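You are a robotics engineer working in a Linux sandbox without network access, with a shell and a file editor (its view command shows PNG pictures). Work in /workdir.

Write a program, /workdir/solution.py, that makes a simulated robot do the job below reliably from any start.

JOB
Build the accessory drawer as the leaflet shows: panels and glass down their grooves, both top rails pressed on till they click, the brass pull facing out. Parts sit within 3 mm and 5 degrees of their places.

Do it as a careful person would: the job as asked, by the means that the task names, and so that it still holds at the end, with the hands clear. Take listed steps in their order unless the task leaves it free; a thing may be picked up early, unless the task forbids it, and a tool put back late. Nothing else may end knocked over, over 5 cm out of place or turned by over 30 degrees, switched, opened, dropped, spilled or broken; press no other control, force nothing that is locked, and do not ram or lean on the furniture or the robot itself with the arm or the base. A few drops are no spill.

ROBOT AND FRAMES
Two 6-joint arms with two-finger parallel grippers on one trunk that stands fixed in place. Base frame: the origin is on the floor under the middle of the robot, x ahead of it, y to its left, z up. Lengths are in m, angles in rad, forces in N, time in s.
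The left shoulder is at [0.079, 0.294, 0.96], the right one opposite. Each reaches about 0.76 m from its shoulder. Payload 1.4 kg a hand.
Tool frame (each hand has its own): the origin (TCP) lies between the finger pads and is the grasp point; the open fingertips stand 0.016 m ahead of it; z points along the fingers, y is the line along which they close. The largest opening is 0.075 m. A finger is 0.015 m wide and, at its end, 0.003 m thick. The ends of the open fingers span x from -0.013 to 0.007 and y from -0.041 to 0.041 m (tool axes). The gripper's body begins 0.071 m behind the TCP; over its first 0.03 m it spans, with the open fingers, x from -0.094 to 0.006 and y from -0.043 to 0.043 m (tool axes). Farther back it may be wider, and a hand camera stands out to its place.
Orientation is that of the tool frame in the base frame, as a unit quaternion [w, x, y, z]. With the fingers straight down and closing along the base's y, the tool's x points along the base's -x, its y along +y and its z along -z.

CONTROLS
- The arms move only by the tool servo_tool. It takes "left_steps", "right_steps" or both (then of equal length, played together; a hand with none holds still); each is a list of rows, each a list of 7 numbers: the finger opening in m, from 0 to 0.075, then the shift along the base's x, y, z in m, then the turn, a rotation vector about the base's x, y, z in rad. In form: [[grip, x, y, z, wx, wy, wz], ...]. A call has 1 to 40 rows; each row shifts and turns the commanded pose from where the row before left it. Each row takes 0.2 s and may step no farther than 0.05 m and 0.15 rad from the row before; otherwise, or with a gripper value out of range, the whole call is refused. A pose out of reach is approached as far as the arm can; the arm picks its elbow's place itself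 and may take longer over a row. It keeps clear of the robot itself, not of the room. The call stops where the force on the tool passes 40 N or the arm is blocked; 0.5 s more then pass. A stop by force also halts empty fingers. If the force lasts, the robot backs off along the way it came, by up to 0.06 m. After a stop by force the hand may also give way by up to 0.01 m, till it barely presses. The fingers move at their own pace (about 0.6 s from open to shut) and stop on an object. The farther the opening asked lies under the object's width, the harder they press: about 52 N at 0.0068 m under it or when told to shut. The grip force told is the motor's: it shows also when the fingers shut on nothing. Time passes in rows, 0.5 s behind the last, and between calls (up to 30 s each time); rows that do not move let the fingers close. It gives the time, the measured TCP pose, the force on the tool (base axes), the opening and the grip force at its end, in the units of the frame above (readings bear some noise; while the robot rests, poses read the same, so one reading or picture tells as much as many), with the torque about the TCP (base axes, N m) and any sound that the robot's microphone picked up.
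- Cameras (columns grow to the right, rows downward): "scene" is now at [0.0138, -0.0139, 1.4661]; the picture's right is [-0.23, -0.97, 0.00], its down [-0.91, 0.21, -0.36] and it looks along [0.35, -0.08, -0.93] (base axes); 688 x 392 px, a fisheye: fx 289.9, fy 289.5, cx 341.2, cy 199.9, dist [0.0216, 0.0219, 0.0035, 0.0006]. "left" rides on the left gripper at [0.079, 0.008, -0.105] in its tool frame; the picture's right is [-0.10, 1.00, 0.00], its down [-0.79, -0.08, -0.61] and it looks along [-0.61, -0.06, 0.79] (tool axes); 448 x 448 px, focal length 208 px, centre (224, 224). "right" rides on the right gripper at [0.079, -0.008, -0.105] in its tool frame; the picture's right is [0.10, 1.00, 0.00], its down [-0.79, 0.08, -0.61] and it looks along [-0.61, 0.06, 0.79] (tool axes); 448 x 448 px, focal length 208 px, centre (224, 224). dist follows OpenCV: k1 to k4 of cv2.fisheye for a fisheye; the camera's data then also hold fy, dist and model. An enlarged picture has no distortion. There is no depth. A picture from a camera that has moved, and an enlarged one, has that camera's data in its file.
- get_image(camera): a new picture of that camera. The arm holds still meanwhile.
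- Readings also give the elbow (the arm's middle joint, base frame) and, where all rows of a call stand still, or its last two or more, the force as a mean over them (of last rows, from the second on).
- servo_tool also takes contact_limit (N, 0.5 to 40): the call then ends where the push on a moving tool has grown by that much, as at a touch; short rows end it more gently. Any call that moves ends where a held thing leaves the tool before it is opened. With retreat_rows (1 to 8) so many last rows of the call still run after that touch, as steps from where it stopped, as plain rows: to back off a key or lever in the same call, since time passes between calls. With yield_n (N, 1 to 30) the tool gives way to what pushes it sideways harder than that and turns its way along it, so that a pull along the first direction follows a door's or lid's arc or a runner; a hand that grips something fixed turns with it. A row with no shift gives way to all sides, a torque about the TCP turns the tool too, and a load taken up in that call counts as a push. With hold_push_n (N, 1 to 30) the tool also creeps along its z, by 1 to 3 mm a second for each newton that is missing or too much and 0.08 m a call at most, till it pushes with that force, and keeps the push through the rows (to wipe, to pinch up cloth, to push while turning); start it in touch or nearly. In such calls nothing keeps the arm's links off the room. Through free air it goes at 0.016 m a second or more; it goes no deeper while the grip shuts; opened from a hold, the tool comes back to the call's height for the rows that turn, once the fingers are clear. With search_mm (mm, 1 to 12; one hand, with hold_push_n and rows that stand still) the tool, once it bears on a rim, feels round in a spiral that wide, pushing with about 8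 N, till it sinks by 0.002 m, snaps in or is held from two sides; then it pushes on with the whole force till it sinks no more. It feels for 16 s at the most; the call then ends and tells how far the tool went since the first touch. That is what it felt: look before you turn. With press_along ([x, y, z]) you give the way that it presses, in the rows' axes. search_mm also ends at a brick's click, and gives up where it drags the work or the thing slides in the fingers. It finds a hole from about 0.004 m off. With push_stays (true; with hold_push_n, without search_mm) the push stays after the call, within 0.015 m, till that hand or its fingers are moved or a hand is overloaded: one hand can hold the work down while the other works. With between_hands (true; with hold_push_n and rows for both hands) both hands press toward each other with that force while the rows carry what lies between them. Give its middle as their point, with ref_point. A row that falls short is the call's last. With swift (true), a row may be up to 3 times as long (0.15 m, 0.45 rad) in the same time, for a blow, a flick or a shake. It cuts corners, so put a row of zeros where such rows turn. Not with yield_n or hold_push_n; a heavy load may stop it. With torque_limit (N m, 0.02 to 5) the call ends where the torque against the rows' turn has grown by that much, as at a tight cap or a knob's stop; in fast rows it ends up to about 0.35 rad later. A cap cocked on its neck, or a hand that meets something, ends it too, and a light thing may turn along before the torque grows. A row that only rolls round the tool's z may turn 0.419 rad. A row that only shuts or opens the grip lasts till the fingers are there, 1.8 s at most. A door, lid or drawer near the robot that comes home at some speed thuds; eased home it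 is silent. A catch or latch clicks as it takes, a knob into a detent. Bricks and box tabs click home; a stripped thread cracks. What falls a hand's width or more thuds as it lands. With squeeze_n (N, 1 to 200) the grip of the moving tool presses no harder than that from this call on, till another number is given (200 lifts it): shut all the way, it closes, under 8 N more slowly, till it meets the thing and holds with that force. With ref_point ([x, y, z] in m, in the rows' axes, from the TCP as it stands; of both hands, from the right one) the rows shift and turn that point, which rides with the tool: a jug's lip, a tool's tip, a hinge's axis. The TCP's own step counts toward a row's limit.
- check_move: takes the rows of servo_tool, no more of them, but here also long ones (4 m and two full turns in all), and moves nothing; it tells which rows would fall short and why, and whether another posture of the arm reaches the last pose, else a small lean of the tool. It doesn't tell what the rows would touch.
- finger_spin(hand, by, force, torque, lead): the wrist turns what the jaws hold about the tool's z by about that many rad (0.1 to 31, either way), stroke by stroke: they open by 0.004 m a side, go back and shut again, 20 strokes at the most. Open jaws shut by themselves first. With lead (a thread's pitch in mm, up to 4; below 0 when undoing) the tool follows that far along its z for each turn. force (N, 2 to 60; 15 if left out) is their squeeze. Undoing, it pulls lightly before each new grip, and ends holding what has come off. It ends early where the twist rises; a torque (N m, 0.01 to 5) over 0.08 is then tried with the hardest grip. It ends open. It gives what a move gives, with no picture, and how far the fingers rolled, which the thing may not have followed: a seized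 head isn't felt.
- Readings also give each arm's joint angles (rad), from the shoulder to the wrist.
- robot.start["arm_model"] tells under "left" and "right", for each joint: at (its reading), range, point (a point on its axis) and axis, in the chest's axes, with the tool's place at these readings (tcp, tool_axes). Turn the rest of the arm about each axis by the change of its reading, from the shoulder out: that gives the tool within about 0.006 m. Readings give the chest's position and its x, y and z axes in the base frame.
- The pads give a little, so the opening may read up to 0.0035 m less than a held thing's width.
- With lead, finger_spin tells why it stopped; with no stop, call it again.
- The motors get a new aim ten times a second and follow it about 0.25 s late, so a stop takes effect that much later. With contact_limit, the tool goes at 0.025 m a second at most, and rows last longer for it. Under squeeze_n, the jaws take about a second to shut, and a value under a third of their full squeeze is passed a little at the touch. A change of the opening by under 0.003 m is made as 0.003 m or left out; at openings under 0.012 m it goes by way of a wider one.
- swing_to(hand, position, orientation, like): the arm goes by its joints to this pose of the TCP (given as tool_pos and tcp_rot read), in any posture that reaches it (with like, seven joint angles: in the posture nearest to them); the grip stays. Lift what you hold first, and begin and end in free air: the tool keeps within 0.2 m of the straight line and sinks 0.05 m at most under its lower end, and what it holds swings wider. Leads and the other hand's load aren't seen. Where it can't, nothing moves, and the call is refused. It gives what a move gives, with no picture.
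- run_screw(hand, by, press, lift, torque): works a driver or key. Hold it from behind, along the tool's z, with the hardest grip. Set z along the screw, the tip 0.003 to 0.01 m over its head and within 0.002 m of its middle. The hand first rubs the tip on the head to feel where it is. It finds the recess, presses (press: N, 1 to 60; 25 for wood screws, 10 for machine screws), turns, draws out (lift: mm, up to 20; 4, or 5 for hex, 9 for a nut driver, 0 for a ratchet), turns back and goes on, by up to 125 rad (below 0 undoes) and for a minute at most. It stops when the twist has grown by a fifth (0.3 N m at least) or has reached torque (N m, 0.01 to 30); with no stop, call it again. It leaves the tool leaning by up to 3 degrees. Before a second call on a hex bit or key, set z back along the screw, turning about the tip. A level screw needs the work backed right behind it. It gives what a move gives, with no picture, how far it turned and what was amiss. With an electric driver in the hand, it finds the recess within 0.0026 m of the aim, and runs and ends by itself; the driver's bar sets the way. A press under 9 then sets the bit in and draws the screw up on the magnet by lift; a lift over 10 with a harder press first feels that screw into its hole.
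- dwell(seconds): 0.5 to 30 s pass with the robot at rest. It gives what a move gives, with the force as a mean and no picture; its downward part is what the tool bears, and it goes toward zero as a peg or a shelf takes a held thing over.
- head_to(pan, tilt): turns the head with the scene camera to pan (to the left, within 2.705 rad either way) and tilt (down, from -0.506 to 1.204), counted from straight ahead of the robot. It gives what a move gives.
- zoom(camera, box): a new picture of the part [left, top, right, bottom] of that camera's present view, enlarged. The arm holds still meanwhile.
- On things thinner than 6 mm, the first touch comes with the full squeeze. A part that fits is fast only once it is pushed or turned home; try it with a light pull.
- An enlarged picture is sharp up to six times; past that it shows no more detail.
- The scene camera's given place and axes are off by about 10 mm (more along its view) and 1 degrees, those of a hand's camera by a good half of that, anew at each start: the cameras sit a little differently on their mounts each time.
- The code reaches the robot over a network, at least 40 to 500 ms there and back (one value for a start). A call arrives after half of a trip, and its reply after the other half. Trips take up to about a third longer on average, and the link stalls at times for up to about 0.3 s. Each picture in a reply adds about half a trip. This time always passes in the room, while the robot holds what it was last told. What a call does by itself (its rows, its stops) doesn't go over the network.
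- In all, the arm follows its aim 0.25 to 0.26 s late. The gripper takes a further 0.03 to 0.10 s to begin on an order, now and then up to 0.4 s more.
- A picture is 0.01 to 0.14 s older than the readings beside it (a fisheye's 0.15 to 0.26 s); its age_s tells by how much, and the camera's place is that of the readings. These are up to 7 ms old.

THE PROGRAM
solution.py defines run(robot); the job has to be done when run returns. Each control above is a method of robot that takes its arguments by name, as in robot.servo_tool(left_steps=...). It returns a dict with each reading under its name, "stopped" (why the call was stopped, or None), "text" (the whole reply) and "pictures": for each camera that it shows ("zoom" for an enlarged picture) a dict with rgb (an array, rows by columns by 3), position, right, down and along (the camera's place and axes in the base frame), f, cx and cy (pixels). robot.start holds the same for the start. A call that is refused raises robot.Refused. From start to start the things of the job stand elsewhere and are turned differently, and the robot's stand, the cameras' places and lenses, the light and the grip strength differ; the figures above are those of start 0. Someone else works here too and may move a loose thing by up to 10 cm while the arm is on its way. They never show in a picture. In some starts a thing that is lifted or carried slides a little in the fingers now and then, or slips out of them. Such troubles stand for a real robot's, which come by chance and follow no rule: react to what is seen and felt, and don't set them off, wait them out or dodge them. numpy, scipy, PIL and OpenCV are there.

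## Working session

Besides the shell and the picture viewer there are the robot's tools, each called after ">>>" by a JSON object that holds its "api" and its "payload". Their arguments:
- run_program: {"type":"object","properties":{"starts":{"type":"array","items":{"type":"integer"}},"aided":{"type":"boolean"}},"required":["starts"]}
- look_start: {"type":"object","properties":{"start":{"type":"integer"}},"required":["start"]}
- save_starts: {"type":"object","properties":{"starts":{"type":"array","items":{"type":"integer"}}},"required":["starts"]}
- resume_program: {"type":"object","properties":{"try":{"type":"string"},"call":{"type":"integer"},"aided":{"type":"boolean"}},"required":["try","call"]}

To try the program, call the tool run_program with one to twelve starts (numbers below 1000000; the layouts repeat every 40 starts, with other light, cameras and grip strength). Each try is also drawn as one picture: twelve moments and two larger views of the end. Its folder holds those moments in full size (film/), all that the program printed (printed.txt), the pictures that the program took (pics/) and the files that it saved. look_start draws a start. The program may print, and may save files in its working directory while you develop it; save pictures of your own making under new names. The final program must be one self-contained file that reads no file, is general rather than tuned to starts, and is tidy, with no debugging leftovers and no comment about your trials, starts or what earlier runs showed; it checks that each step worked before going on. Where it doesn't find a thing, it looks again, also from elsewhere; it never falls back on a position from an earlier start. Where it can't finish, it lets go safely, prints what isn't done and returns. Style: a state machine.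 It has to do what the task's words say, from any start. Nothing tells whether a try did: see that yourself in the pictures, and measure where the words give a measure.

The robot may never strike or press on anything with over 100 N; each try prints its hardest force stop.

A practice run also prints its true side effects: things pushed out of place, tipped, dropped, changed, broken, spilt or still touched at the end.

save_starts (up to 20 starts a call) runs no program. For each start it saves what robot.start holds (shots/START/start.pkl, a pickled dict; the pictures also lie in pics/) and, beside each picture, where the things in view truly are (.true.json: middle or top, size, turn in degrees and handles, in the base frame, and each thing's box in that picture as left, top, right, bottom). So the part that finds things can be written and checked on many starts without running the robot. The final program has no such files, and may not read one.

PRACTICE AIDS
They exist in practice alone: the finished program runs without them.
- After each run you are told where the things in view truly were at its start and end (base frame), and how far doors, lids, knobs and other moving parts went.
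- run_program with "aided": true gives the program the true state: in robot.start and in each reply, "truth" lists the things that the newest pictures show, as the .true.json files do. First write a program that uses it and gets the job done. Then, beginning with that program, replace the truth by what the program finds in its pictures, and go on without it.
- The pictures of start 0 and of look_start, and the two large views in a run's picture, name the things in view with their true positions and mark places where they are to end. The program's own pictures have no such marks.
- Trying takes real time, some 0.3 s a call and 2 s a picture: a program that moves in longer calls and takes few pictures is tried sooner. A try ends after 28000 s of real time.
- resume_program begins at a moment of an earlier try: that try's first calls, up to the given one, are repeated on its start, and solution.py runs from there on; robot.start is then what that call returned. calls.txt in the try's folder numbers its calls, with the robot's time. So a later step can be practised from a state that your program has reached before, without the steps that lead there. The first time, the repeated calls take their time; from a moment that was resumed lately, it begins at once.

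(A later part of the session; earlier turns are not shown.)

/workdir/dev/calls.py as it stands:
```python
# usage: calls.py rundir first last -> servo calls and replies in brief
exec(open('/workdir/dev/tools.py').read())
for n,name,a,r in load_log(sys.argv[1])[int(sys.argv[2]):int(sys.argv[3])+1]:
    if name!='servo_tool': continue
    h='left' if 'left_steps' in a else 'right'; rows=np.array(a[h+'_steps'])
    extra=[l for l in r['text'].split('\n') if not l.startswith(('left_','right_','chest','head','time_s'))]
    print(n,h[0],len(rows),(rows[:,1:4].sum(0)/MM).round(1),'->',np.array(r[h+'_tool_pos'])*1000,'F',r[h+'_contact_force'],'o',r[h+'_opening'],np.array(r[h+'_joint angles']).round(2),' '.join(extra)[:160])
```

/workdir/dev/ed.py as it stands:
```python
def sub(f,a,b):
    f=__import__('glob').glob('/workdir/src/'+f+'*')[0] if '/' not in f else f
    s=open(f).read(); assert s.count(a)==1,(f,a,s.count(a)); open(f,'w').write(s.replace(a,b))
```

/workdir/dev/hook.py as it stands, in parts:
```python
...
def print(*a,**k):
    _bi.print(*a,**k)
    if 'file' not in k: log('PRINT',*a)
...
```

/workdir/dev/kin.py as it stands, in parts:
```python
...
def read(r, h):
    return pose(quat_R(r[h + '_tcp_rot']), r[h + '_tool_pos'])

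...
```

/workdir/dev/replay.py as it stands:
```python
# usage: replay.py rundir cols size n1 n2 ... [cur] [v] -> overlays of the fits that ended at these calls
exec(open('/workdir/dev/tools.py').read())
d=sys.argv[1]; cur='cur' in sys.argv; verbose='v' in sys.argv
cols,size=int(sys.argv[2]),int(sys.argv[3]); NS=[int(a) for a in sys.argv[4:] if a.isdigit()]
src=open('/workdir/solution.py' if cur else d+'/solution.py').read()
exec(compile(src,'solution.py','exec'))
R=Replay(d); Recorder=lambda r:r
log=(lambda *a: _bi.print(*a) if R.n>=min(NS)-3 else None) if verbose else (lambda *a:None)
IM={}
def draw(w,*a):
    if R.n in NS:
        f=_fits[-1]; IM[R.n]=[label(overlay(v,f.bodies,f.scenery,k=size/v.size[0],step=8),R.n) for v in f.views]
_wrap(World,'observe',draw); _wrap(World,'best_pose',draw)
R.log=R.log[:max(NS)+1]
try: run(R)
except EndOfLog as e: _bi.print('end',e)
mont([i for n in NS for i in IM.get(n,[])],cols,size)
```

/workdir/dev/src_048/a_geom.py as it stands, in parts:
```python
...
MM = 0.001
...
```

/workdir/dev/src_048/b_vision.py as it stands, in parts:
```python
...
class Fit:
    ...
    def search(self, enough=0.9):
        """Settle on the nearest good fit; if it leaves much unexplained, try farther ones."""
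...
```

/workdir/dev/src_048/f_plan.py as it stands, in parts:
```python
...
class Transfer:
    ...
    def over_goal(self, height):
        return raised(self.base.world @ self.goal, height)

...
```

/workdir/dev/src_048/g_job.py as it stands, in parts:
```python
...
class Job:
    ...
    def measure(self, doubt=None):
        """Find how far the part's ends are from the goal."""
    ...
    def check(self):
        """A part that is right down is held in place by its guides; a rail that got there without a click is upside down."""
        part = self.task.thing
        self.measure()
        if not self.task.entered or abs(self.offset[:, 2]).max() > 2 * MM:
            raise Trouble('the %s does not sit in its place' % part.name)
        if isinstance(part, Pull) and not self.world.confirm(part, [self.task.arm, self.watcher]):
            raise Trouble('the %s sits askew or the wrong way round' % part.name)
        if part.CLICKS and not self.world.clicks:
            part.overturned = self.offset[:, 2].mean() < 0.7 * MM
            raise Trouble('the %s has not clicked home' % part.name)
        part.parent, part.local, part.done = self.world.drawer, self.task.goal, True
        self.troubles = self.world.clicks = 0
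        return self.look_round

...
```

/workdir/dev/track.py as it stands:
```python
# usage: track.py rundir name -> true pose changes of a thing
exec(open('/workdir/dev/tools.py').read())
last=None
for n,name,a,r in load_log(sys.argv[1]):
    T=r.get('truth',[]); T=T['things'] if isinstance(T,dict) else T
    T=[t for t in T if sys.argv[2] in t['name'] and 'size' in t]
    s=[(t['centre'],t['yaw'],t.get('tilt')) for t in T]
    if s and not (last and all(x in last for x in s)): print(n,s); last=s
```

```bash
cd /workdir; sed -n 1,22p runs/049_start179/dbg.txt | cut -c1-150; grep -n "TASK" runs/049_start179/dbg.txt | head -4 | cut -c1-170; echo; grep -n "" runs/049_start178/dbg.txt | cut -c1-170 | head -150
```

```text
0 0s WAKE
4 8s SURVEY
   8 best drawer floor 0.87 (506.5 -108.1 748.0 | y-74.0 p-0.0 r0.0)
   9 best back panel 0.78 (475.7 -397.3 783.6 | y-1.0 p-0.1 r-0.1)
   10 best first side panel 0.95 (514.4 98.5 783.6 | y-0.9 p0.0 r-0.0)
   11 best second side panel 0.95 (515.1 163.3 783.6 | y-0.9 p-0.0 r-0.0)
   12 best glass pane 0.96 (476.7 -332.0 783.6 | y-1.0 p-0.1 r-0.3)
   16 best drawer floor 0.84 (506.8 -107.8 748.0 | y-74.0 p-0.0 r0.0)
   16 best drawer floor 0.78 (506.2 -107.9 748.0 | y106.1 p0.0 r-0.0)
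16 9s LOOK_ROUND
   19 best drawer floor 0.86 (506.6 -108.1 748.0 | y-74.0 p-0.0 r0.0)
   20 best back panel 0.78 (475.8 -397.2 783.6 | y-1.0 p-0.1 r-0.1)
   21 best first side panel 0.94 (514.4 98.3 783.6 | y-0.9 p0.0 r-0.0)
   22 best second side panel 0.92 (515.2 163.1 783.6 | y-0.9 p0.0 r-0.0)
   23 best glass pane 0.96 (476.8 -331.9 783.6 | y-1.0 p-0.1 r-0.3)
   24 best first top rail 0.98 (427.2 -475.7 757.5 | y156.7 p-3.3 r3.1)
   25 best second top rail 0.98 (552.0 303.1 755.0 | y33.2 p-0.0 r-1.5)
   26 best brass pull 0.81 (378.1 123.4 755.7 | y58.3 p1.1 r17.4)
   26 best brass pull 0.81 (378.1 123.4 755.6 | y58.3 p1.2 r17.4)
26 9s PLAN
TASK drawer floor right to board take (139.0 -99.0 76.0 | y-0.0 p0.0 r180.0) goal (0.0 -50.0 0.0 | y-43.0 p0.0 r0.0) (17,)
26 9s APPROACH
21:TASK drawer floor right to board take (139.0 -99.0 76.0 | y-0.0 p0.0 r180.0) goal (0.0 -50.0 0.0 | y-43.0 p0.0 r0.0) (17,)
51:TASK back panel right to drawer floor take (-3.9 0.0 23.0 | y180.0 p14.0 r180.0) goal (0.0 99.0 51.6 | y180.0 p0.0 r0.0) ()
281:TASK back panel right to drawer floor take (-3.9 0.0 23.0 | y180.0 p14.0 r180.0) goal (0.0 99.0 51.6 | y180.0 p0.0 r0.0) ()
519:TASK back panel right to drawer floor take (-3.9 0.0 23.0 | y180.0 p14.0 r180.0) goal (0.0 99.0 51.6 | y180.0 p0.0 r0.0) ()

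1:0 0s WAKE
2:4 9s SURVEY
3:   8 best drawer floor 0.86 (441.2 -182.4 748.0 | y-1.7 p0.0 r-0.0)
4:   9 best back panel 0.99 (404.7 -408.9 783.4 | y-1.8 p0.5 r-0.1)
5:   10 best first side panel 0.95 (450.1 85.4 783.6 | y-1.8 p0.2 r0.0)
6:   11 best second side panel 0.97 (452.3 150.6 783.5 | y-1.8 p0.4 r0.1)
7:   12 best glass pane 0.89 (406.7 -343.7 783.6 | y-1.7 p0.2 r-0.3)
8:   16 best drawer floor 0.92 (441.7 -182.5 748.0 | y-1.7 p0.0 r0.0)
9:   16 best drawer floor 0.87 (441.8 -182.5 748.0 | y178.3 p-0.0 r-0.0)
10:16 11s LOOK_ROUND
11:   19 best drawer floor 0.88 (441.8 -182.5 748.0 | y-1.7 p0.0 r0.0)
12:   20 best back panel 0.99 (404.7 -408.1 783.7 | y-1.9 p0.4 r0.1)
13:   21 best first side panel 0.97 (450.6 85.4 783.6 | y-1.7 p0.2 r0.2)
14:   22 best second side panel 0.98 (453.0 150.7 783.5 | y-1.7 p0.3 r0.2)
15:   23 best glass pane 0.95 (406.5 -343.4 783.5 | y-1.9 p0.2 r-0.1)
16:   24 best first top rail 0.97 (361.2 -555.7 753.1 | y58.8 p-0.3 r0.4)
17:   25 best second top rail 0.96 (453.8 287.4 754.8 | y125.0 p1.9 r2.5)
18:   26 best brass pull 0.81 (234.9 165.3 756.5 | y-110.3 p-1.2 r27.6)
19:   26 best brass pull 0.81 (235.0 165.3 756.3 | y-110.3 p-1.3 r27.6)
20:26 11s PLAN
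21:TASK brass pull right to board take (-0.0 10.4 6.0 | y90.0 p60.0 r180.0) goal (350.0 -135.0 11.4 | y90.0 p0.0 r38.0) ()
22:26 11s APPROACH
23:   30 obs r[-1.4 -0.3 -1.4|3.1 20.2 -0.6] M 78
24:   30 best brass pull 0.81 (239.3 166.3 752.5 | y-109.8 p-0.6 r27.2)
25:   30 best brass pull 0.85 (239.6 166.4 753.1 | y-109.8 p-0.7 r27.9)
26:31 60s DESCEND
27:   34 obs r[-1.0 -1.2 -0.8|5.2 22.3 -0.5] M 77/90 T 94/94 d[-0.3 0.0 -0.1|0.3 0.4 0.0]
28:   37 obs r[-1.2 -1.7 -0.6|5.0 23.0 -0.3] M 83/81 T 92/94 d[0.1 -0.1 0.1|-0.1 0.1 -0.1]
29:37 65s GRASP
30:   grip 0.0476
31:38 67s LIFT
32:   42 obs r[-0.9 -1.3 -0.9|5.4 21.9 -0.0] M 80/96/86 T 91/91/15 d[0.1 -0.0 0.1|-0.2 0.1 -0.1]
33:42 69s CARRY
34:   47 obs r[1.0 0.9 -2.0|-12.7 -23.1 4.5] M 84/84/87 T 87/89/90 d[-1.1 0.1 -0.0|-0.1 -0.6 -1.9]
35:47 84s LAY_DOWN
36:49 90s RELEASE
37:   grip 0.0626
38:52 94s LOOK_ROUND
39:   56 best drawer floor 0.88 (441.8 -182.5 748.0 | y-1.7 p-0.0 r0.0)
40:   57 best back panel 0.99 (404.8 -408.2 783.6 | y-1.9 p0.4 r0.1)
41:   58 best first side panel 0.97 (450.6 85.4 783.6 | y-1.7 p0.2 r0.2)
42:   59 best second side panel 0.98 (453.0 150.7 783.5 | y-1.7 p0.2 r0.2)
43:   60 best glass pane 0.95 (406.5 -343.5 783.4 | y-1.9 p0.2 r-0.1)
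44:   61 best first top rail 0.97 (361.2 -555.6 753.2 | y58.8 p-0.4 r0.4)
45:   62 best second top rail 0.99 (452.6 286.9 756.5 | y123.6 p3.8 r2.6)
46:   63 best brass pull 0.76 (268.8 -467.1 754.9 | y-1.8 p0.3 r19.2)
47:   63 best brass pull 0.75 (268.8 -467.1 754.9 | y-1.8 p0.3 r19.2)
48:63 97s PLAN
49:TASK drawer floor right to board take (-139.0 -99.0 76.0 | y180.0 p0.0 r180.0) goal (-0.0 -50.0 0.0 | y90.1 p0.0 r0.0) (8,)
50:63 97s APPROACH
51:   65 obsn r[0.5 0.7 -1.8|16.2 -22.8 -0.6] M 68 T 76 d[-0.0 0.0 -0.1|2.2 -1.1 0.0]
52:66 120s DESCEND
53:   68 obsn r[0.6 0.4 -1.8|16.6 -22.9 -1.2] M 65 T 86 d[0.0 -0.0 -0.0|-0.1 0.0 -0.0]
54:   70 obs r[0.7 0.3 -1.8|19.0 -22.8 -1.7] M 81 T 91 d[0.0 -0.0 0.1|-2.8 0.6 0.0]
55:70 125s GRASP
56:   grip 0.022
57:71 127s DRAG
58:   74 best drawer floor 0.91 (432.3 -174.6 748.0 | y-4.2 p-0.0 r0.0)
59:   77 best drawer floor 0.93 (403.2 -151.0 748.0 | y-1.7 p-0.0 r0.0)
60:   80 best drawer floor 0.94 (376.1 -135.4 748.0 | y-2.0 p-0.0 r0.0)
61:   83 best drawer floor 0.94 (364.1 -126.6 748.0 | y-2.0 p-0.0 r0.0)
62:83 142s RELEASE
63:   grip 0.042
64:86 148s LOOK_ROUND
65:   90 best drawer floor 0.95 (364.1 -126.6 748.0 | y-2.0 p-0.0 r0.0)
66:   91 best back panel 0.99 (404.7 -408.1 783.5 | y-1.9 p0.3 r0.1)
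67:   92 best first side panel 0.96 (450.5 85.5 783.6 | y-1.7 p0.2 r0.2)
68:   93 best second side panel 0.97 (453.0 150.8 783.4 | y-1.7 p0.2 r0.2)
69:   94 best glass pane 0.95 (406.4 -343.4 783.4 | y-1.9 p0.2 r-0.1)
70:   95 best first top rail 0.97 (361.1 -555.6 753.2 | y58.8 p-0.4 r0.4)
71:   96 best second top rail 0.99 (452.1 286.9 757.1 | y123.0 p4.6 r2.7)
72:   97 best brass pull 0.76 (268.0 -466.4 756.1 | y-1.9 p0.4 r19.2)
73:   97 best brass pull 0.76 (268.0 -466.4 756.1 | y-1.9 p0.4 r19.2)
74:97 151s PLAN
75:TASK back panel right to drawer floor take (-1.9 0.0 22.6 | y180.0 p7.0 r180.0) goal (0.0 99.0 51.6 | y0.0 p0.0 r0.0) ()
76:97 151s APPROACH
77:   99 obs r[0.3 0.5 -1.5|21.7 -23.1 -5.6] M 76 T 96 d[0.3 0.0 -0.1|-0.0 -0.7 0.0]
78:100 174s DESCEND
79:   102 obs r[0.4 0.4 -1.4|21.8 -22.5 -5.7] M 73 T 92 d[0.4 0.0 -0.1|-0.0 0.4 0.0]
80:   104 obsn r[0.4 0.3 -1.6|20.9 -21.8 -5.4] M 68 T 95 d[0.6 0.0 0.1|0.0 0.4 0.0]
81:104 178s GRASP
82:   grip 0.0073
83:105 181s LIFT
84:   108 obs r[0.5 0.4 -1.5|21.5 -22.1 -4.4] M 81/89 T 95/96 d[0.5 -0.2 0.5|0.0 0.2 0.6]
85:108 183s CARRY
86:   111 obs r[1.5 0.5 -1.5|11.7 -27.2 -1.9] M 81/94 T 93/90 d[-0.3 0.8 0.4|-0.2 -0.2 1.5]
87:111 189s WATCH
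88:   lookout (315.1 125.3 924.4 | y105.0 p63.0 r180.0)
89:   114 obs l[2.9 1.8 -1.9|1.2 -13.1 14.1] M 76
90:114 199s ALIGN
91:   117 obsn l[2.7 1.9 -1.9|1.3 -14.2 14.5] M 96/51/89 T 80/98/97 d[0.1 -1.4 0.0|-1.7 0.2 -0.8]
92:      OFF [  1.8  -2.5 106.2   1.8  -0.3 109.8] roll 0.4 lead [0. 0. 0.] inhand [0.3 -1.0 0.8|-2.8 0.1 2.3]
93:   121 obs l[2.5 1.6 -1.9|1.4 -14.7 14.5] M 95/83/93 T 95/99/98 d[-0.2 0.0 -0.0|-0.8 0.3 -1.3]
94:      OFF [ 1.4  0.3 75.5  1.4 -0.8 76.7] roll 0.1 lead [-2.  1. -1.] inhand [0.1 -1.0 0.8|-3.6 0.4 1.0]
95:   125 obs l[2.5 1.6 -1.9|1.6 -15.1 14.5] M 94/82/92 T 95/99/94 d[-0.0 -0.1 -0.0|0.7 -0.8 1.2]
96:      OFF [ 0.1 -0.3 75.7  0.1 -1.2 74.7] roll -0.3 lead [-1.  1.  2.] inhand [0.1 -1.1 0.8|-2.9 -0.3 2.2]
97:   129 obsn l[2.5 1.6 -1.8|1.6 -15.1 14.5] M 95/53/92 T 95/93/96 d[0.1 -0.1 -0.0|0.2 0.1 -0.3]
98:      OFF [ 0.1  0.2 75.   0.1  0.  75. ] roll -0.3 lead [-1.  1.  3.] inhand [0.2 -1.2 0.8|-2.7 -0.3 1.9]
99:129 208s ENTER
100:   133 obs l[2.5 1.5 -1.9|1.8 -15.1 14.5] M 92/83/96 T 97/98/82 d[0.0 0.0 -0.0|-0.3 -0.0 0.6]
101:      OFF [-0.7 -0.1 64.7 -0.7  0.  65.2] roll -0.3 lead [-1.  1. -2.] inhand [0.2 -1.2 0.8|-3.1 -0.3 2.4]
102:   137 obs l[2.5 1.5 -1.9|1.8 -15.0 14.5] M 94/84/96 T 92/93/82 d[0.1 0.1 0.1|0.4 0.1 -0.4]
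103:      OFF [-0.7 -0.2 58.1 -0.7 -0.2 58.7] roll -0.2 lead [-0.  1. -0.] inhand [0.2 -1.1 0.9|-2.7 -0.2 2.0]
104:137 214s LOWER
105:   141 obs l[2.6 1.5 -2.0|1.8 -15.1 14.5] M 93/74/73 T 93/71/53 d[-0.4 0.3 -0.0|-0.0 -0.1 0.1]
106:      OFF [-0.  -0.3  0.6 -0.  -0.3  0.4] roll -0.4 lead [-0.  1. -5.] inhand [-0.2 -0.7 0.9|-2.5 -0.3 2.2]
107:141 218s RELEASE
108:   grip 0.0325
109:144 224s CHECK
110:   147 obsn l[2.5 1.5 -2.0|1.8 -15.0 14.4] M 95/78/92 T 63/57/75 d[0.3 -0.2 0.0|-0.0 -0.1 1.3]
111:      OFF [0.  0.  2.1 0.  0.2 2.1] roll 0.3 lead [0. 0. 0.] inhand [0.8 -1.1 1.2|-0.7 0.7 -48.8]
112:PRINT check: the back panel does not sit in its place
113:147 224s RECOVER
114:   grip 0.0325
115:149 229s LOOK_ROUND
116:   154 best drawer floor 0.94 (364.1 -126.6 748.0 | y-2.0 p-0.0 r0.0)
117:   155 best back panel 0.97 (366.5 -28.2 801.7 | y-2.0 p-0.0 r-0.2)
118:   156 best first side panel 0.97 (450.5 85.5 783.6 | y-1.7 p0.2 r0.2)
119:   157 best second side panel 0.97 (452.9 150.8 783.4 | y-1.7 p0.2 r0.2)
120:   158 best glass pane 0.95 (406.5 -343.4 783.4 | y-1.9 p0.2 r-0.1)
121:   159 best first top rail 0.97 (361.1 -555.6 753.1 | y58.8 p-0.3 r0.4)
122:   160 best second top rail 0.98 (451.9 286.9 757.3 | y122.9 p4.8 r2.7)
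123:   161 best brass pull 0.77 (268.1 -466.4 756.0 | y-1.8 p0.2 r19.1)
124:   161 best brass pull 0.77 (268.1 -466.4 756.0 | y-1.8 p0.2 r19.1)
125:161 240s PLAN
126:TASK back panel right to drawer floor take (-1.9 0.0 22.6 | y180.0 p7.0 r180.0) goal (0.0 99.0 51.6 | y0.0 p0.0 r0.0) ()
127:161 240s APPROACH
128:   164 obs r[1.5 0.4 -1.7|12.0 -26.7 -1.9] M 82/76 T 66/91 d[-6.8 -0.2 -0.0|0.1 -4.2 -0.8]
129:165 255s DESCEND
130:   167 obs r[1.3 0.4 -1.9|13.4 -27.2 0.6] M 78 T 80 d[-0.1 -0.0 0.2|0.0 -0.0 0.0]
131:   169 obs r[1.4 0.4 -2.0|14.1 -25.9 0.2] M 84 T 79 d[0.2 -0.0 -0.0|0.0 0.2 -0.0]
132:169 260s GRASP
133:   grip 0.0077
134:170 262s LIFT
135:   173 obsw r[0.6 -0.2 -1.6|11.5 -33.6 0.0] M 49/46 T 95/70 d[0.9 -5.2 1.2|0.7 -0.3 -1.4]
136:173 265s CARRY
137:   176 obsw r[1.0 0.2 -2.0|11.7 -23.8 0.7] M 49/46 T 93/69 d[0.1 -0.5 0.1|0.0 0.2 -0.4]
138:176 272s WATCH
139:   lookout (314.1 128.9 924.4 | y105.0 p63.0 r180.0)
140:   179 obsw l[2.4 1.3 -1.9|0.8 -14.6 13.4] M 25
141:179 285s ALIGN
142:   182 obsm l[2.4 1.3 -1.9|0.8 -14.6 13.4] M 29/17/30 T 64/79/69 d[0.0 1.1 -0.3|-1.8 -0.6 -1.7]
143:   183 obsw l[2.4 1.3 -1.9|0.8 -14.6 13.4] M 28
144:   186 obsm l[2.4 1.3 -1.9|0.8 -14.6 13.4] M 29/15/28 T 65/80/69 d[0.2 0.0 0.0|0.9 0.1 -0.6]
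145:PRINT align: the back panel or its place is not where it should be
146:186 285s RECOVER
147:   grip 0.0077
148:187 301s REGAIN
149:   192 best drawer floor 0.40 (358.9 -119.2 748.0 | y-1.1 p-0.0 r0.0)
150:   192 best drawer floor 0.42 (382.6 -115.4 748.0 | y-0.4 p-0.0 r0.0)
```

View /workdir/runs/049_start178/film.png

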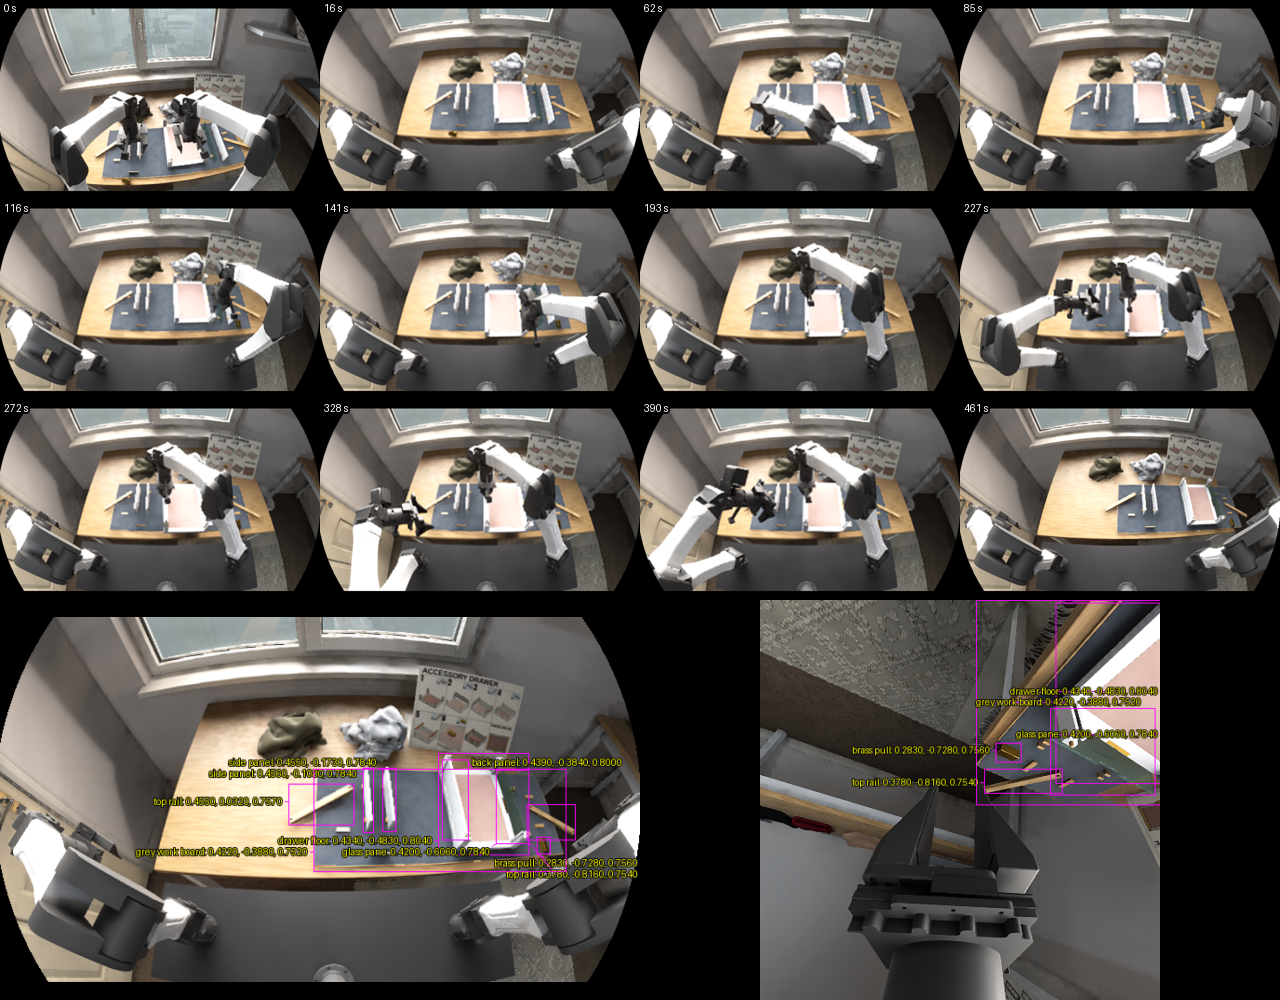

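```bash
cd /workdir && export OMP_NUM_THREADS=1; grep -n "" runs/049_start178/dbg.txt | cut -c1-130 | tail -n +150 | grep -v "best drawer\|obs" | head -50; python3 dev/track.py runs/049_start178 drawer | cut -c1-80 | tail -22; python3 dev/track.py runs/049_start178 back | cut -c1-80 | tail -22;  python3 dev/calls.py runs/049_start178 165 176 | cut -c1-120; timeout 500 python3 dev/replay.py runs/049_start178 3 520 147 164 173 2>&1 | tail -1
```

```text
152:194 308s CARRY
154:197 317s WATCH
155:   lookout (216.9 220.1 1007.3 | y120.0 p53.0 r180.0)
157:200 328s ALIGN
161:PRINT align: the back panel or its place is not where it should be
162:207 328s RECOVER
163:   grip 0.0077
164:208 346s REGAIN
168:214 351s CARRY
170:217 360s WATCH
171:   lookout (265.9 134.9 1011.4 | y120.0 p43.0 r180.0)
173:220 372s ALIGN
177:PRINT align: the back panel or its place is not where it should be
178:227 372s RECOVER
179:   grip 0.0077
180:228 390s REGAIN
184:234 396s CARRY
186:PRINT carry: the drawer is not where it was seen
187:237 409s RECOVER
188:   grip 0.008
189:238 416s REGAIN
193:PRINT regain: the drawer is not where it was seen
194:244 418s RECOVER
195:   grip 0.0073
196:245 428s PUT_BACK
197:246 431s LAY_DOWN
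198:248 436s RELEASE
199:   grip 0.0325
200:252 443s LOOK_ROUND
203:256 446s SURVEY
207:PRINT The work board and the drawer floor were not found.
208:PRINT Not done: back panel, first side panel, second side panel, glass pane, first top rail, second top rail, brass pull.
76 [([0.421, -0.129, 0.796], -1.0, 0)]
78 [([0.404, -0.12, 0.796], -1.0, 0)]
79 [([0.394, -0.114, 0.796], -1.0, 0)]
81 [([0.381, -0.105, 0.796], -1.0, 0)]
98 [([0.381, -0.105, 0.796], -1.0, 0), ([0.776, -0.513, 0.873], -98.0, 0)]
170 [([0.382, -0.102, 0.801], -1.0, 2)]
171 [([0.387, -0.092, 0.853], 0.0, 2)]
174 [([0.38, -0.096, 0.877], 0.0, 3)]
195 [([0.378, -0.099, 0.884], 0.0, 3)]
203 [([0.378, -0.1, 0.884], 0.0, 3)]
204 [([0.378, -0.1, 0.883], 0.0, 3)]
215 [([0.385, -0.097, 0.879], -1.0, 3)]
218 [([0.384, -0.097, 0.879], -1.0, 3)]
221 [([0.384, -0.097, 0.878], -1.0, 3)]
235 [([0.422, -0.41, 0.827], -2.0, 9), ([0.776, -0.513, 0.873], -98.0, 0)]
238 [([0.422, -0.411, 0.827], -2.0, 9), ([0.776, -0.513, 0.873], -98.0, 0)]
239 [([0.423, -0.413, 0.834], -3.0, 13), ([0.776, -0.513, 0.873], -98.0, 0)]
246 [([0.432, -0.481, 0.804], -1.0, 4), ([0.776, -0.513, 0.873], -98.0, 0)]
247 [([0.432, -0.482, 0.804], -1.0, 4), ([0.776, -0.513, 0.873], -98.0, 0)]
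251 [([0.432, -0.488, 0.817], -1.0, 4), ([0.776, -0.513, 0.873], -98.0, 0)]
252 [([0.432, -0.489, 0.82], -1.0, 5), ([0.776, -0.513, 0.873], -98.0, 0)]
253 [([0.434, -0.483, 0.804], -3.0, 4)]
138 [([0.382, -0.006, 0.8], -1.0, 0)]
170 [([0.382, -0.003, 0.8], -1.0, 3)]
171 [([0.387, 0.008, 0.868], 0.0, 2)]
174 [([0.38, 0.003, 0.896], 0.0, 5)]
175 [([0.38, 0.003, 0.897], 1.0, 5)]
180 [([0.38, 0.003, 0.897], 0.0, 5)]
187 [([0.381, 0.003, 0.897], 0.0, 5)]
195 [([0.38, -0.001, 0.906], 0.0, 5)]
213 [([0.38, -0.002, 0.906], 0.0, 5)]
215 [([0.386, 0.001, 0.904], -1.0, 4)]
235 [([0.424, -0.317, 0.871], -2.0, 10)]
238 [([0.424, -0.318, 0.871], -2.0, 10)]
239 [([0.426, -0.324, 0.885], -3.0, 13)]
243 [([0.427, -0.324, 0.885], -3.0, 13)]
245 [([0.427, -0.324, 0.886], -3.0, 13)]
246 [([0.434, -0.381, 0.834], -1.0, 2)]
247 [([0.434, -0.382, 0.803], -1.0, 3)]
248 [([0.434, -0.383, 0.8], -1.0, 3)]
250 [([0.434, -0.383, 0.8], -1.0, 4)]
251 [([0.434, -0.39, 0.827], -1.0, 4)]
252 [([0.434, -0.391, 0.832], -1.0, 5)]
253 [([0.439, -0.384, 0.8], -3.0, 4)]
165 r 7 [-0.3  0.8 -1. ] -> [378.5  -3.6 893.2] F [-2.2, -2.2, -0.8] o 0.0325 [0.74 0.78 0.   1.07 1.25 1.74 0.79] right
166 r 6 [ -0.3  -0.  -28.2] -> [377.   -2.6 865.7] F [-5.7, -5.8, 0.2] o 0.0325 [0.74 0.8  0.   1.15 1.17 1.74 0.8 ] rig
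168 r 7 [  2.7  -0.3 -41.6] -> [381.4  -1.8 825.5] F [-0.5, 0.4, 1.0] o 0.0325 [0.74 0.85 0.   1.23 1.04 1.73 0.79] righ
170 r 2 [0. 0. 0.] -> [380.3   2.  825.4] F [-2.3, -1.1, 0.6] o 0.0077 [0.74 0.85 0.   1.22 1.04 1.71 0.8 ] right joints
171 r 11 [-0.3 -0.6 95. ] -> [384.4  11.1 896. ] F [-0.7, -1.1, -7.6] o 0.0077 [0.74 0.84 0.   0.95 1.31 1.68 0.8 ] righ
174 r 5 [-6.1 -5.9 34.3] -> [380.5   3.9 924. ] F [-10.1, -6.5, -12.7] o 0.0077 [0.7  0.86 0.   0.82 1.45 1.6  0.76] rig
end (174, 'servo_tool')
```

View /tmp/a.png

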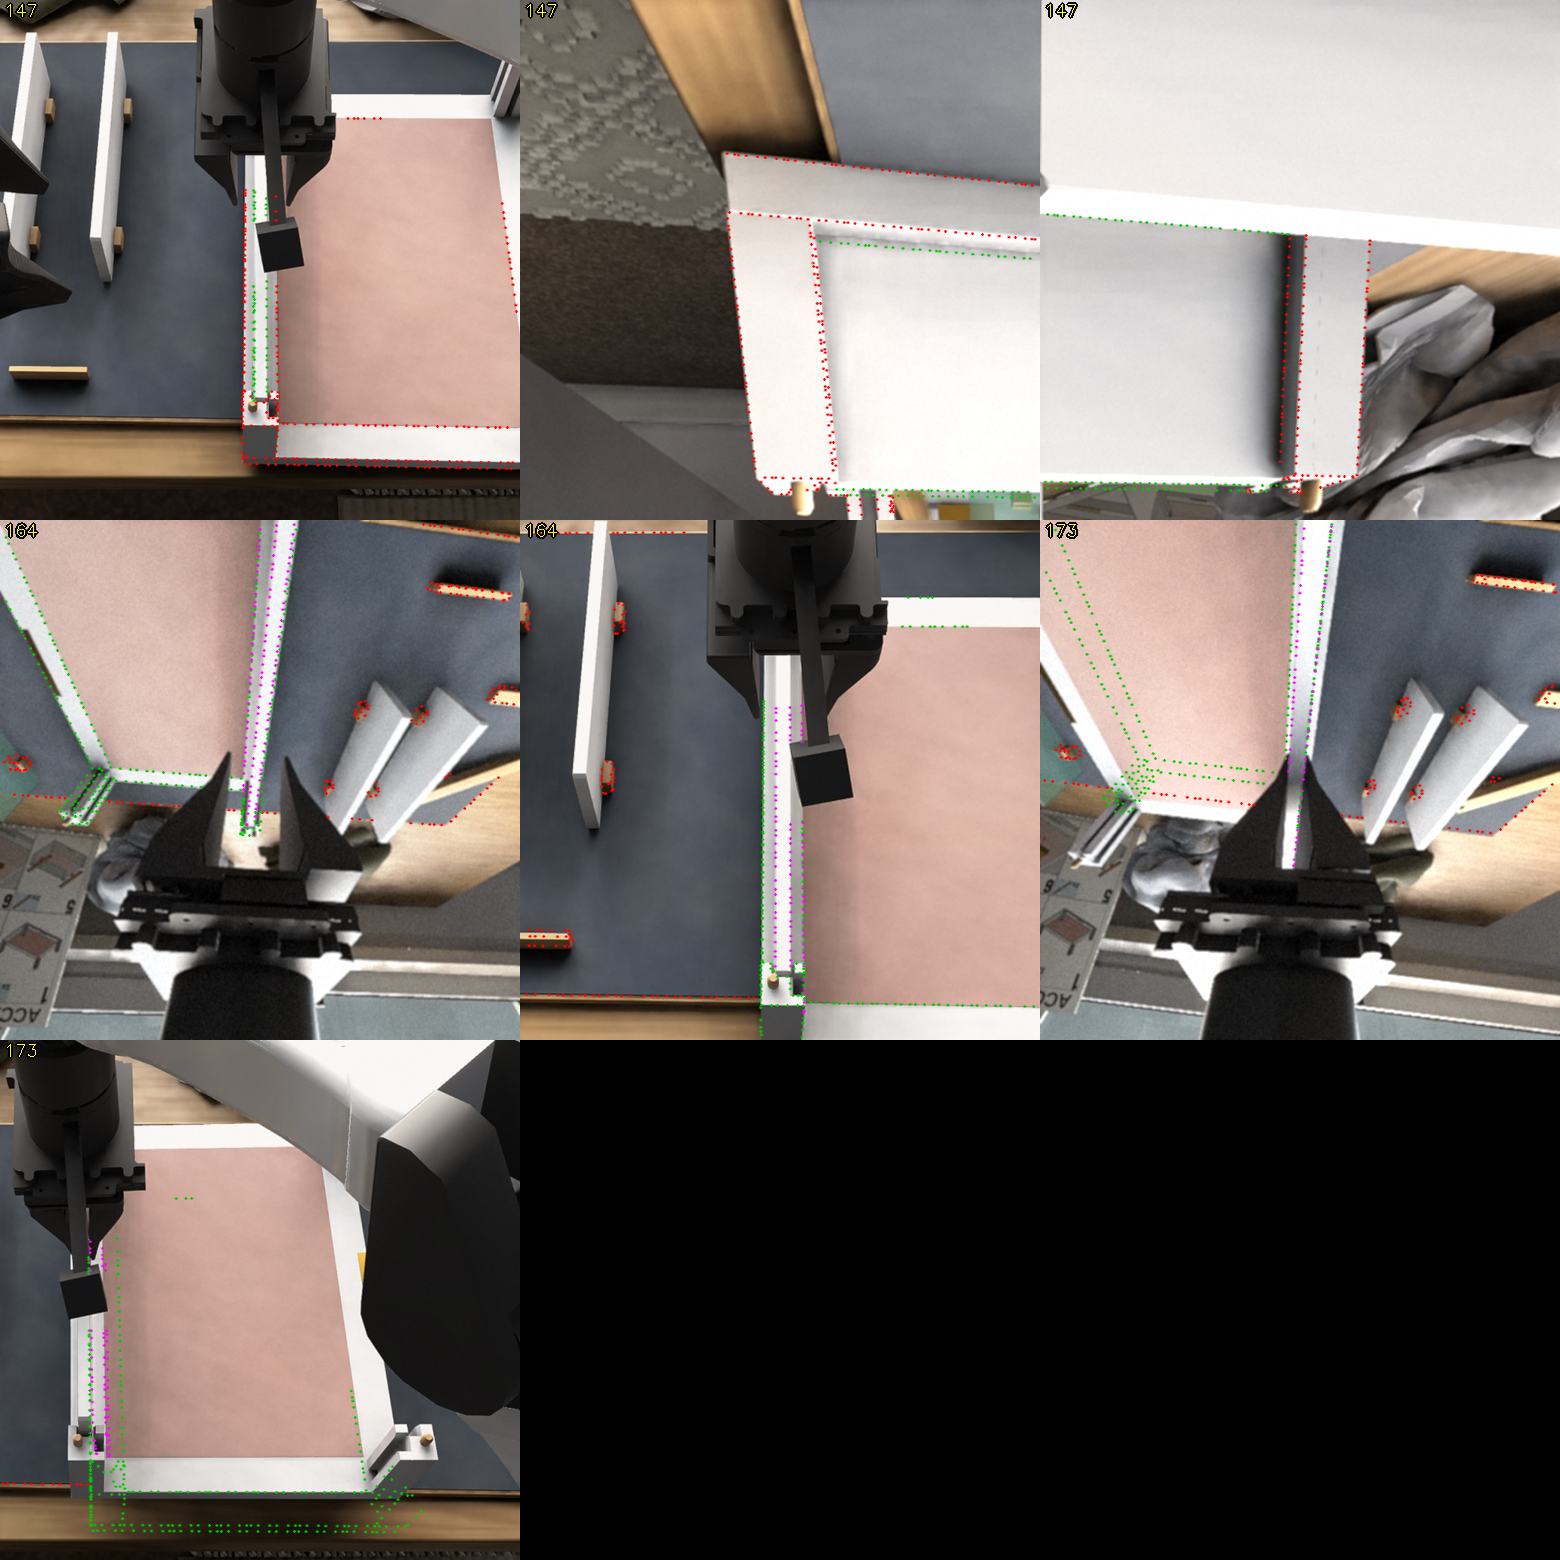

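```bash
cd /workdir && export OMP_NUM_THREADS=1; cat > dev/checks.py <<'EOF'
# measured offsets before release and at CHECK, per part kind; lists those over 1.3 mm and those refused
import glob,re,sys,numpy as np
rows=[]
for f in sorted(glob.glob('/workdir/runs/0[2345]*/dbg.txt')):
    L=open(f).read().split('\n'); part=None; last=None
    for i,l in enumerate(L):
        if l.startswith('TASK'): part=l.split(' to ')[0][5:].rsplit(' ',1)[0]
        if ' OFF ' in l: last=l
        if l.endswith('CHECK') and last:
            nxt=[x for x in L[i+1:i+14]]; k=next((j for j,x in enumerate(nxt) if 'LOOK_ROUND' in x or 'RECOVER' in x),None)
            offs=[x for x in nxt[:k] if ' OFF ' in x]
            if not offs: continue
            v=lambda s:np.array(re.search(r'\[(.*?)\]',s).group(1).split(),float)
            a,b=v(last),v(offs[0]); ref=[x[6:] for x in nxt[:k] if x.startswith('PRINT')]
            rows.append((f.split('/')[3],l.split()[0],part,a[[2,5]],b[[2,5]],ref))
for kind in ('panel','glass','rail','pull'):
    R=[r for r in rows if kind in r[2] and not(kind=='panel' and 'glass' in r[2])]; z=np.array([abs(r[4]).max() for r in R])
    print(kind,len(R),np.percentile(z,[50,90,97,99]).round(1))
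    for r in R:
        if (abs(r[4]).max()>1.6 or r[5]) and r[0]>='029': print('   ',*r)
EOF
python3 dev/checks.py | cut -c1-170
```

```text
panel 562 [0.2 0.4 0.7 1. ]
    029_start81 143 back panel [0.1 0.7] [-0.1 -0.3] ['check: the back panel does not sit in its place']
    036_start125 69 back panel [-0.   0.8] [3.4 3.7] ['check: the back panel does not sit in its place']
    037_start140 249 second side panel [0.1 0.3] [2.2 2.4] ['check: the second side panel does not sit in its place']
    049_start178 144 back panel [0.6 0.4] [2.1 2.1] ['check: the back panel does not sit in its place']
    049_start181 348 second side panel [1.  1.7] [5.4 5.2] ['check: the second side panel does not sit in its place']
glass 171 [0.3 0.6 0.7 0.8]
rail 333 [0.3 0.5 0.7 1. ]
    029_start80 429 second top rail [1.6 1.3] [1.4 1.3] ['check: the second top rail has not clicked home']
    029_start80 468 second top rail [2.4 0.9] [1.4 1.4] ['check: the second top rail has not clicked home']
    029_start80 506 second top rail [1.4 1.5] [1.4 1.4] ['check: the second top rail has not clicked home']
    046_start159 467 second top rail [1.4 1.6] [-0.  -0.1] ['check: the second top rail has not clicked home']
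    046_start160 351 first top rail [1.1 1.5] [-0.  -0.6] ['check: the first top rail has not clicked home']
    046_start161 577 second top rail [0.1 0.1] [-0.   0.1] ['check: the second top rail has not clicked home']
    046_start163 337 first top rail [0.2 0.9] [ 0.2 -0.3] ['check: the first top rail has not clicked home']
pull 161 [0.4 0.7 1.  1.1]
    049_start305 529 brass pull [6.8 4.7] [4.2 4.8] ['check: the brass pull does not sit in its place']
```

```bash
cd /workdir && export OMP_NUM_THREADS=1; cat > /tmp/e.py <<'EOF'
exec(open('dev/ed.py').read())
sub('g_', '''        part = self.task.thing
        self.measure()
        if not self.task.entered or abs(self.offset[:, 2]).max() > 2 * MM:
''', '''        part = self.task.thing
        part.local = self.task.over_goal(self.offset[:, 2].min())
        self.measure()
        if not self.task.entered or abs(self.offset[:, 2]).max() > 2 * MM:
''')
EOF
python3 /tmp/e.py; sh dev/mk; (timeout 570 python3 dev/replay.py runs/049_start178 3 520 147 cur v 2>&1 | tail -8 | cut -c1-170 > /tmp/r1.txt &  timeout 570 python3 dev/replay.py runs/049_start181 3 520 351 cur v 2>&1 | tail -9 | cut -c1-170 > /tmp/r2.txt; wait); cat /tmp/r1.txt /tmp/r2.txt; grep -n "" runs/049_start181/dbg.txt | grep -B12 "check: the second" | cut -c1-170; python3 dev/track.py runs/049_start181 side | tail -8 | cut -c1-120
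```

```text
144 224s CHECK
   147 obsn l[2.5 1.5 -2.0|1.8 -15.0 14.4] M 95/77/92 T 63/56/76 d[0.3 -0.0 0.0|-0.0 -0.1 1.7]
      OFF [0.  0.  2.1 0.  0.2 2.1] roll 0.3 lead [0. 0. 0.] inhand [0.8 -1.1 1.2|-0.7 0.7 -48.8]
check: the back panel does not sit in its place
PRINT check: the back panel does not sit in its place
147 224s RECOVER
end (148, 'servo_tool')
solution.py:2485: UserWarning: Gimbal lock detected. Setting third angle to zero since it is not possible to uniquely determine all angles.
  _wrap(Job,'approach',None,lambda j: (log(j.robot.n,'%.0fs'%j.robot.t,'APPROACH'), j.task.giver and (_task(0,j.task),log('   meeting',show(j.task.thing.world)))))
carry: the right arm was stopped: stopped in row 7 (right hand): the held thing left the tool; the commanded pose is now the measured one
348 448s CHECK
   351 obsW r[-2.2 1.0 -1.1|-4.6 -1.4 14.1] M 93/95/84 T 83/58/53 d[1.4 0.0 -0.1|-0.0 1.5 -0.6]
      OFF [-0.   2.4  0.4 -0.   2.2  0.3] roll 1.4 lead [0. 0. 0.] inhand [0.7 0.6 0.7|0.7 1.5 -55.9]
351 448s LOOK_ROUND
end (352, 'servo_tool')
244:   337 obs r[-2.2 1.0 -1.1|-4.0 -2.2 13.3] M 96/95/87 T 90/90/94 d[0.0 -0.1 0.1|-0.2 0.1 -0.2]
245:      OFF [-1.1 -0.2 57.7 -1.1 -0.2 58.2] roll -0.1 lead [ 2. -0. -2.] inhand [0.2 -0.6 0.5|1.5 -0.9 1.3]
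246:337 436s LOWER
247:   341 obs r[-2.3 1.0 -1.2|-4.3 -1.7 13.7] M 95/96/78 T 91/81/62 d[0.4 0.4 -0.0|0.0 0.2 0.4]
248:      OFF [0.2 0.5 0.9 0.2 0.4 1.8] roll 0.4 lead [ 2.  0. -7.] inhand [0.2 -0.2 0.5|1.9 -0.8 1.7]
249:   345 obs r[-2.3 1.0 -1.2|-4.5 -1.6 14.0] M 95/96/80 T 91/82/68 d[0.4 0.0 -0.0|0.0 0.3 0.4]
250:      OFF [0.2 0.6 1.  0.1 0.5 1.7] roll 0.4 lead [  2.   0. -12.] inhand [0.2 -0.2 0.5|1.8 -0.8 2.1]
251:345 441s RELEASE
252:   grip 0.0323
253:348 448s CHECK
254:   351 obsn r[-2.2 1.0 -1.1|-4.6 -1.5 14.2] M 92/95/82 T 84/43/50 d[1.5 0.7 -0.1|-0.0 -0.5 2.3]
255:      OFF [-0.1  0.5  5.4 -0.1  0.3  5.2] roll 1.5 lead [0. 0. 0.] inhand [0.8 0.6 0.7|0.8 -0.6 -50.9]
256:PRINT check: the second side panel does not sit in its place
376 [([0.549, -0.244, 0.8], -28.0, 0), ([0.302, -0.114, 0.903], 153.0, 1)]
380 [([0.549, -0.244, 0.8], -28.0, 0), ([0.302, -0.113, 0.903], 153.0, 1)]
385 [([0.549, -0.244, 0.8], -28.0, 0), ([0.302, -0.115, 0.878], 152.0, 0)]
389 [([0.549, -0.244, 0.8], -28.0, 0), ([0.303, -0.114, 0.855], 152.0, 1)]
391 [([0.549, -0.244, 0.8], -28.0, 0), ([0.302, -0.114, 0.855], 152.0, 1)]
393 [([0.549, -0.244, 0.8], -28.0, 0), ([0.302, -0.115, 0.801], 152.0, 1)]
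397 [([0.549, -0.244, 0.8], -28.0, 0), ([0.302, -0.115, 0.8], 152.0, 0)]
401 [([0.549, -0.244, 0.8], -28.0, 0), ([0.302, -0.116, 0.8], 152.0, 0)]
```

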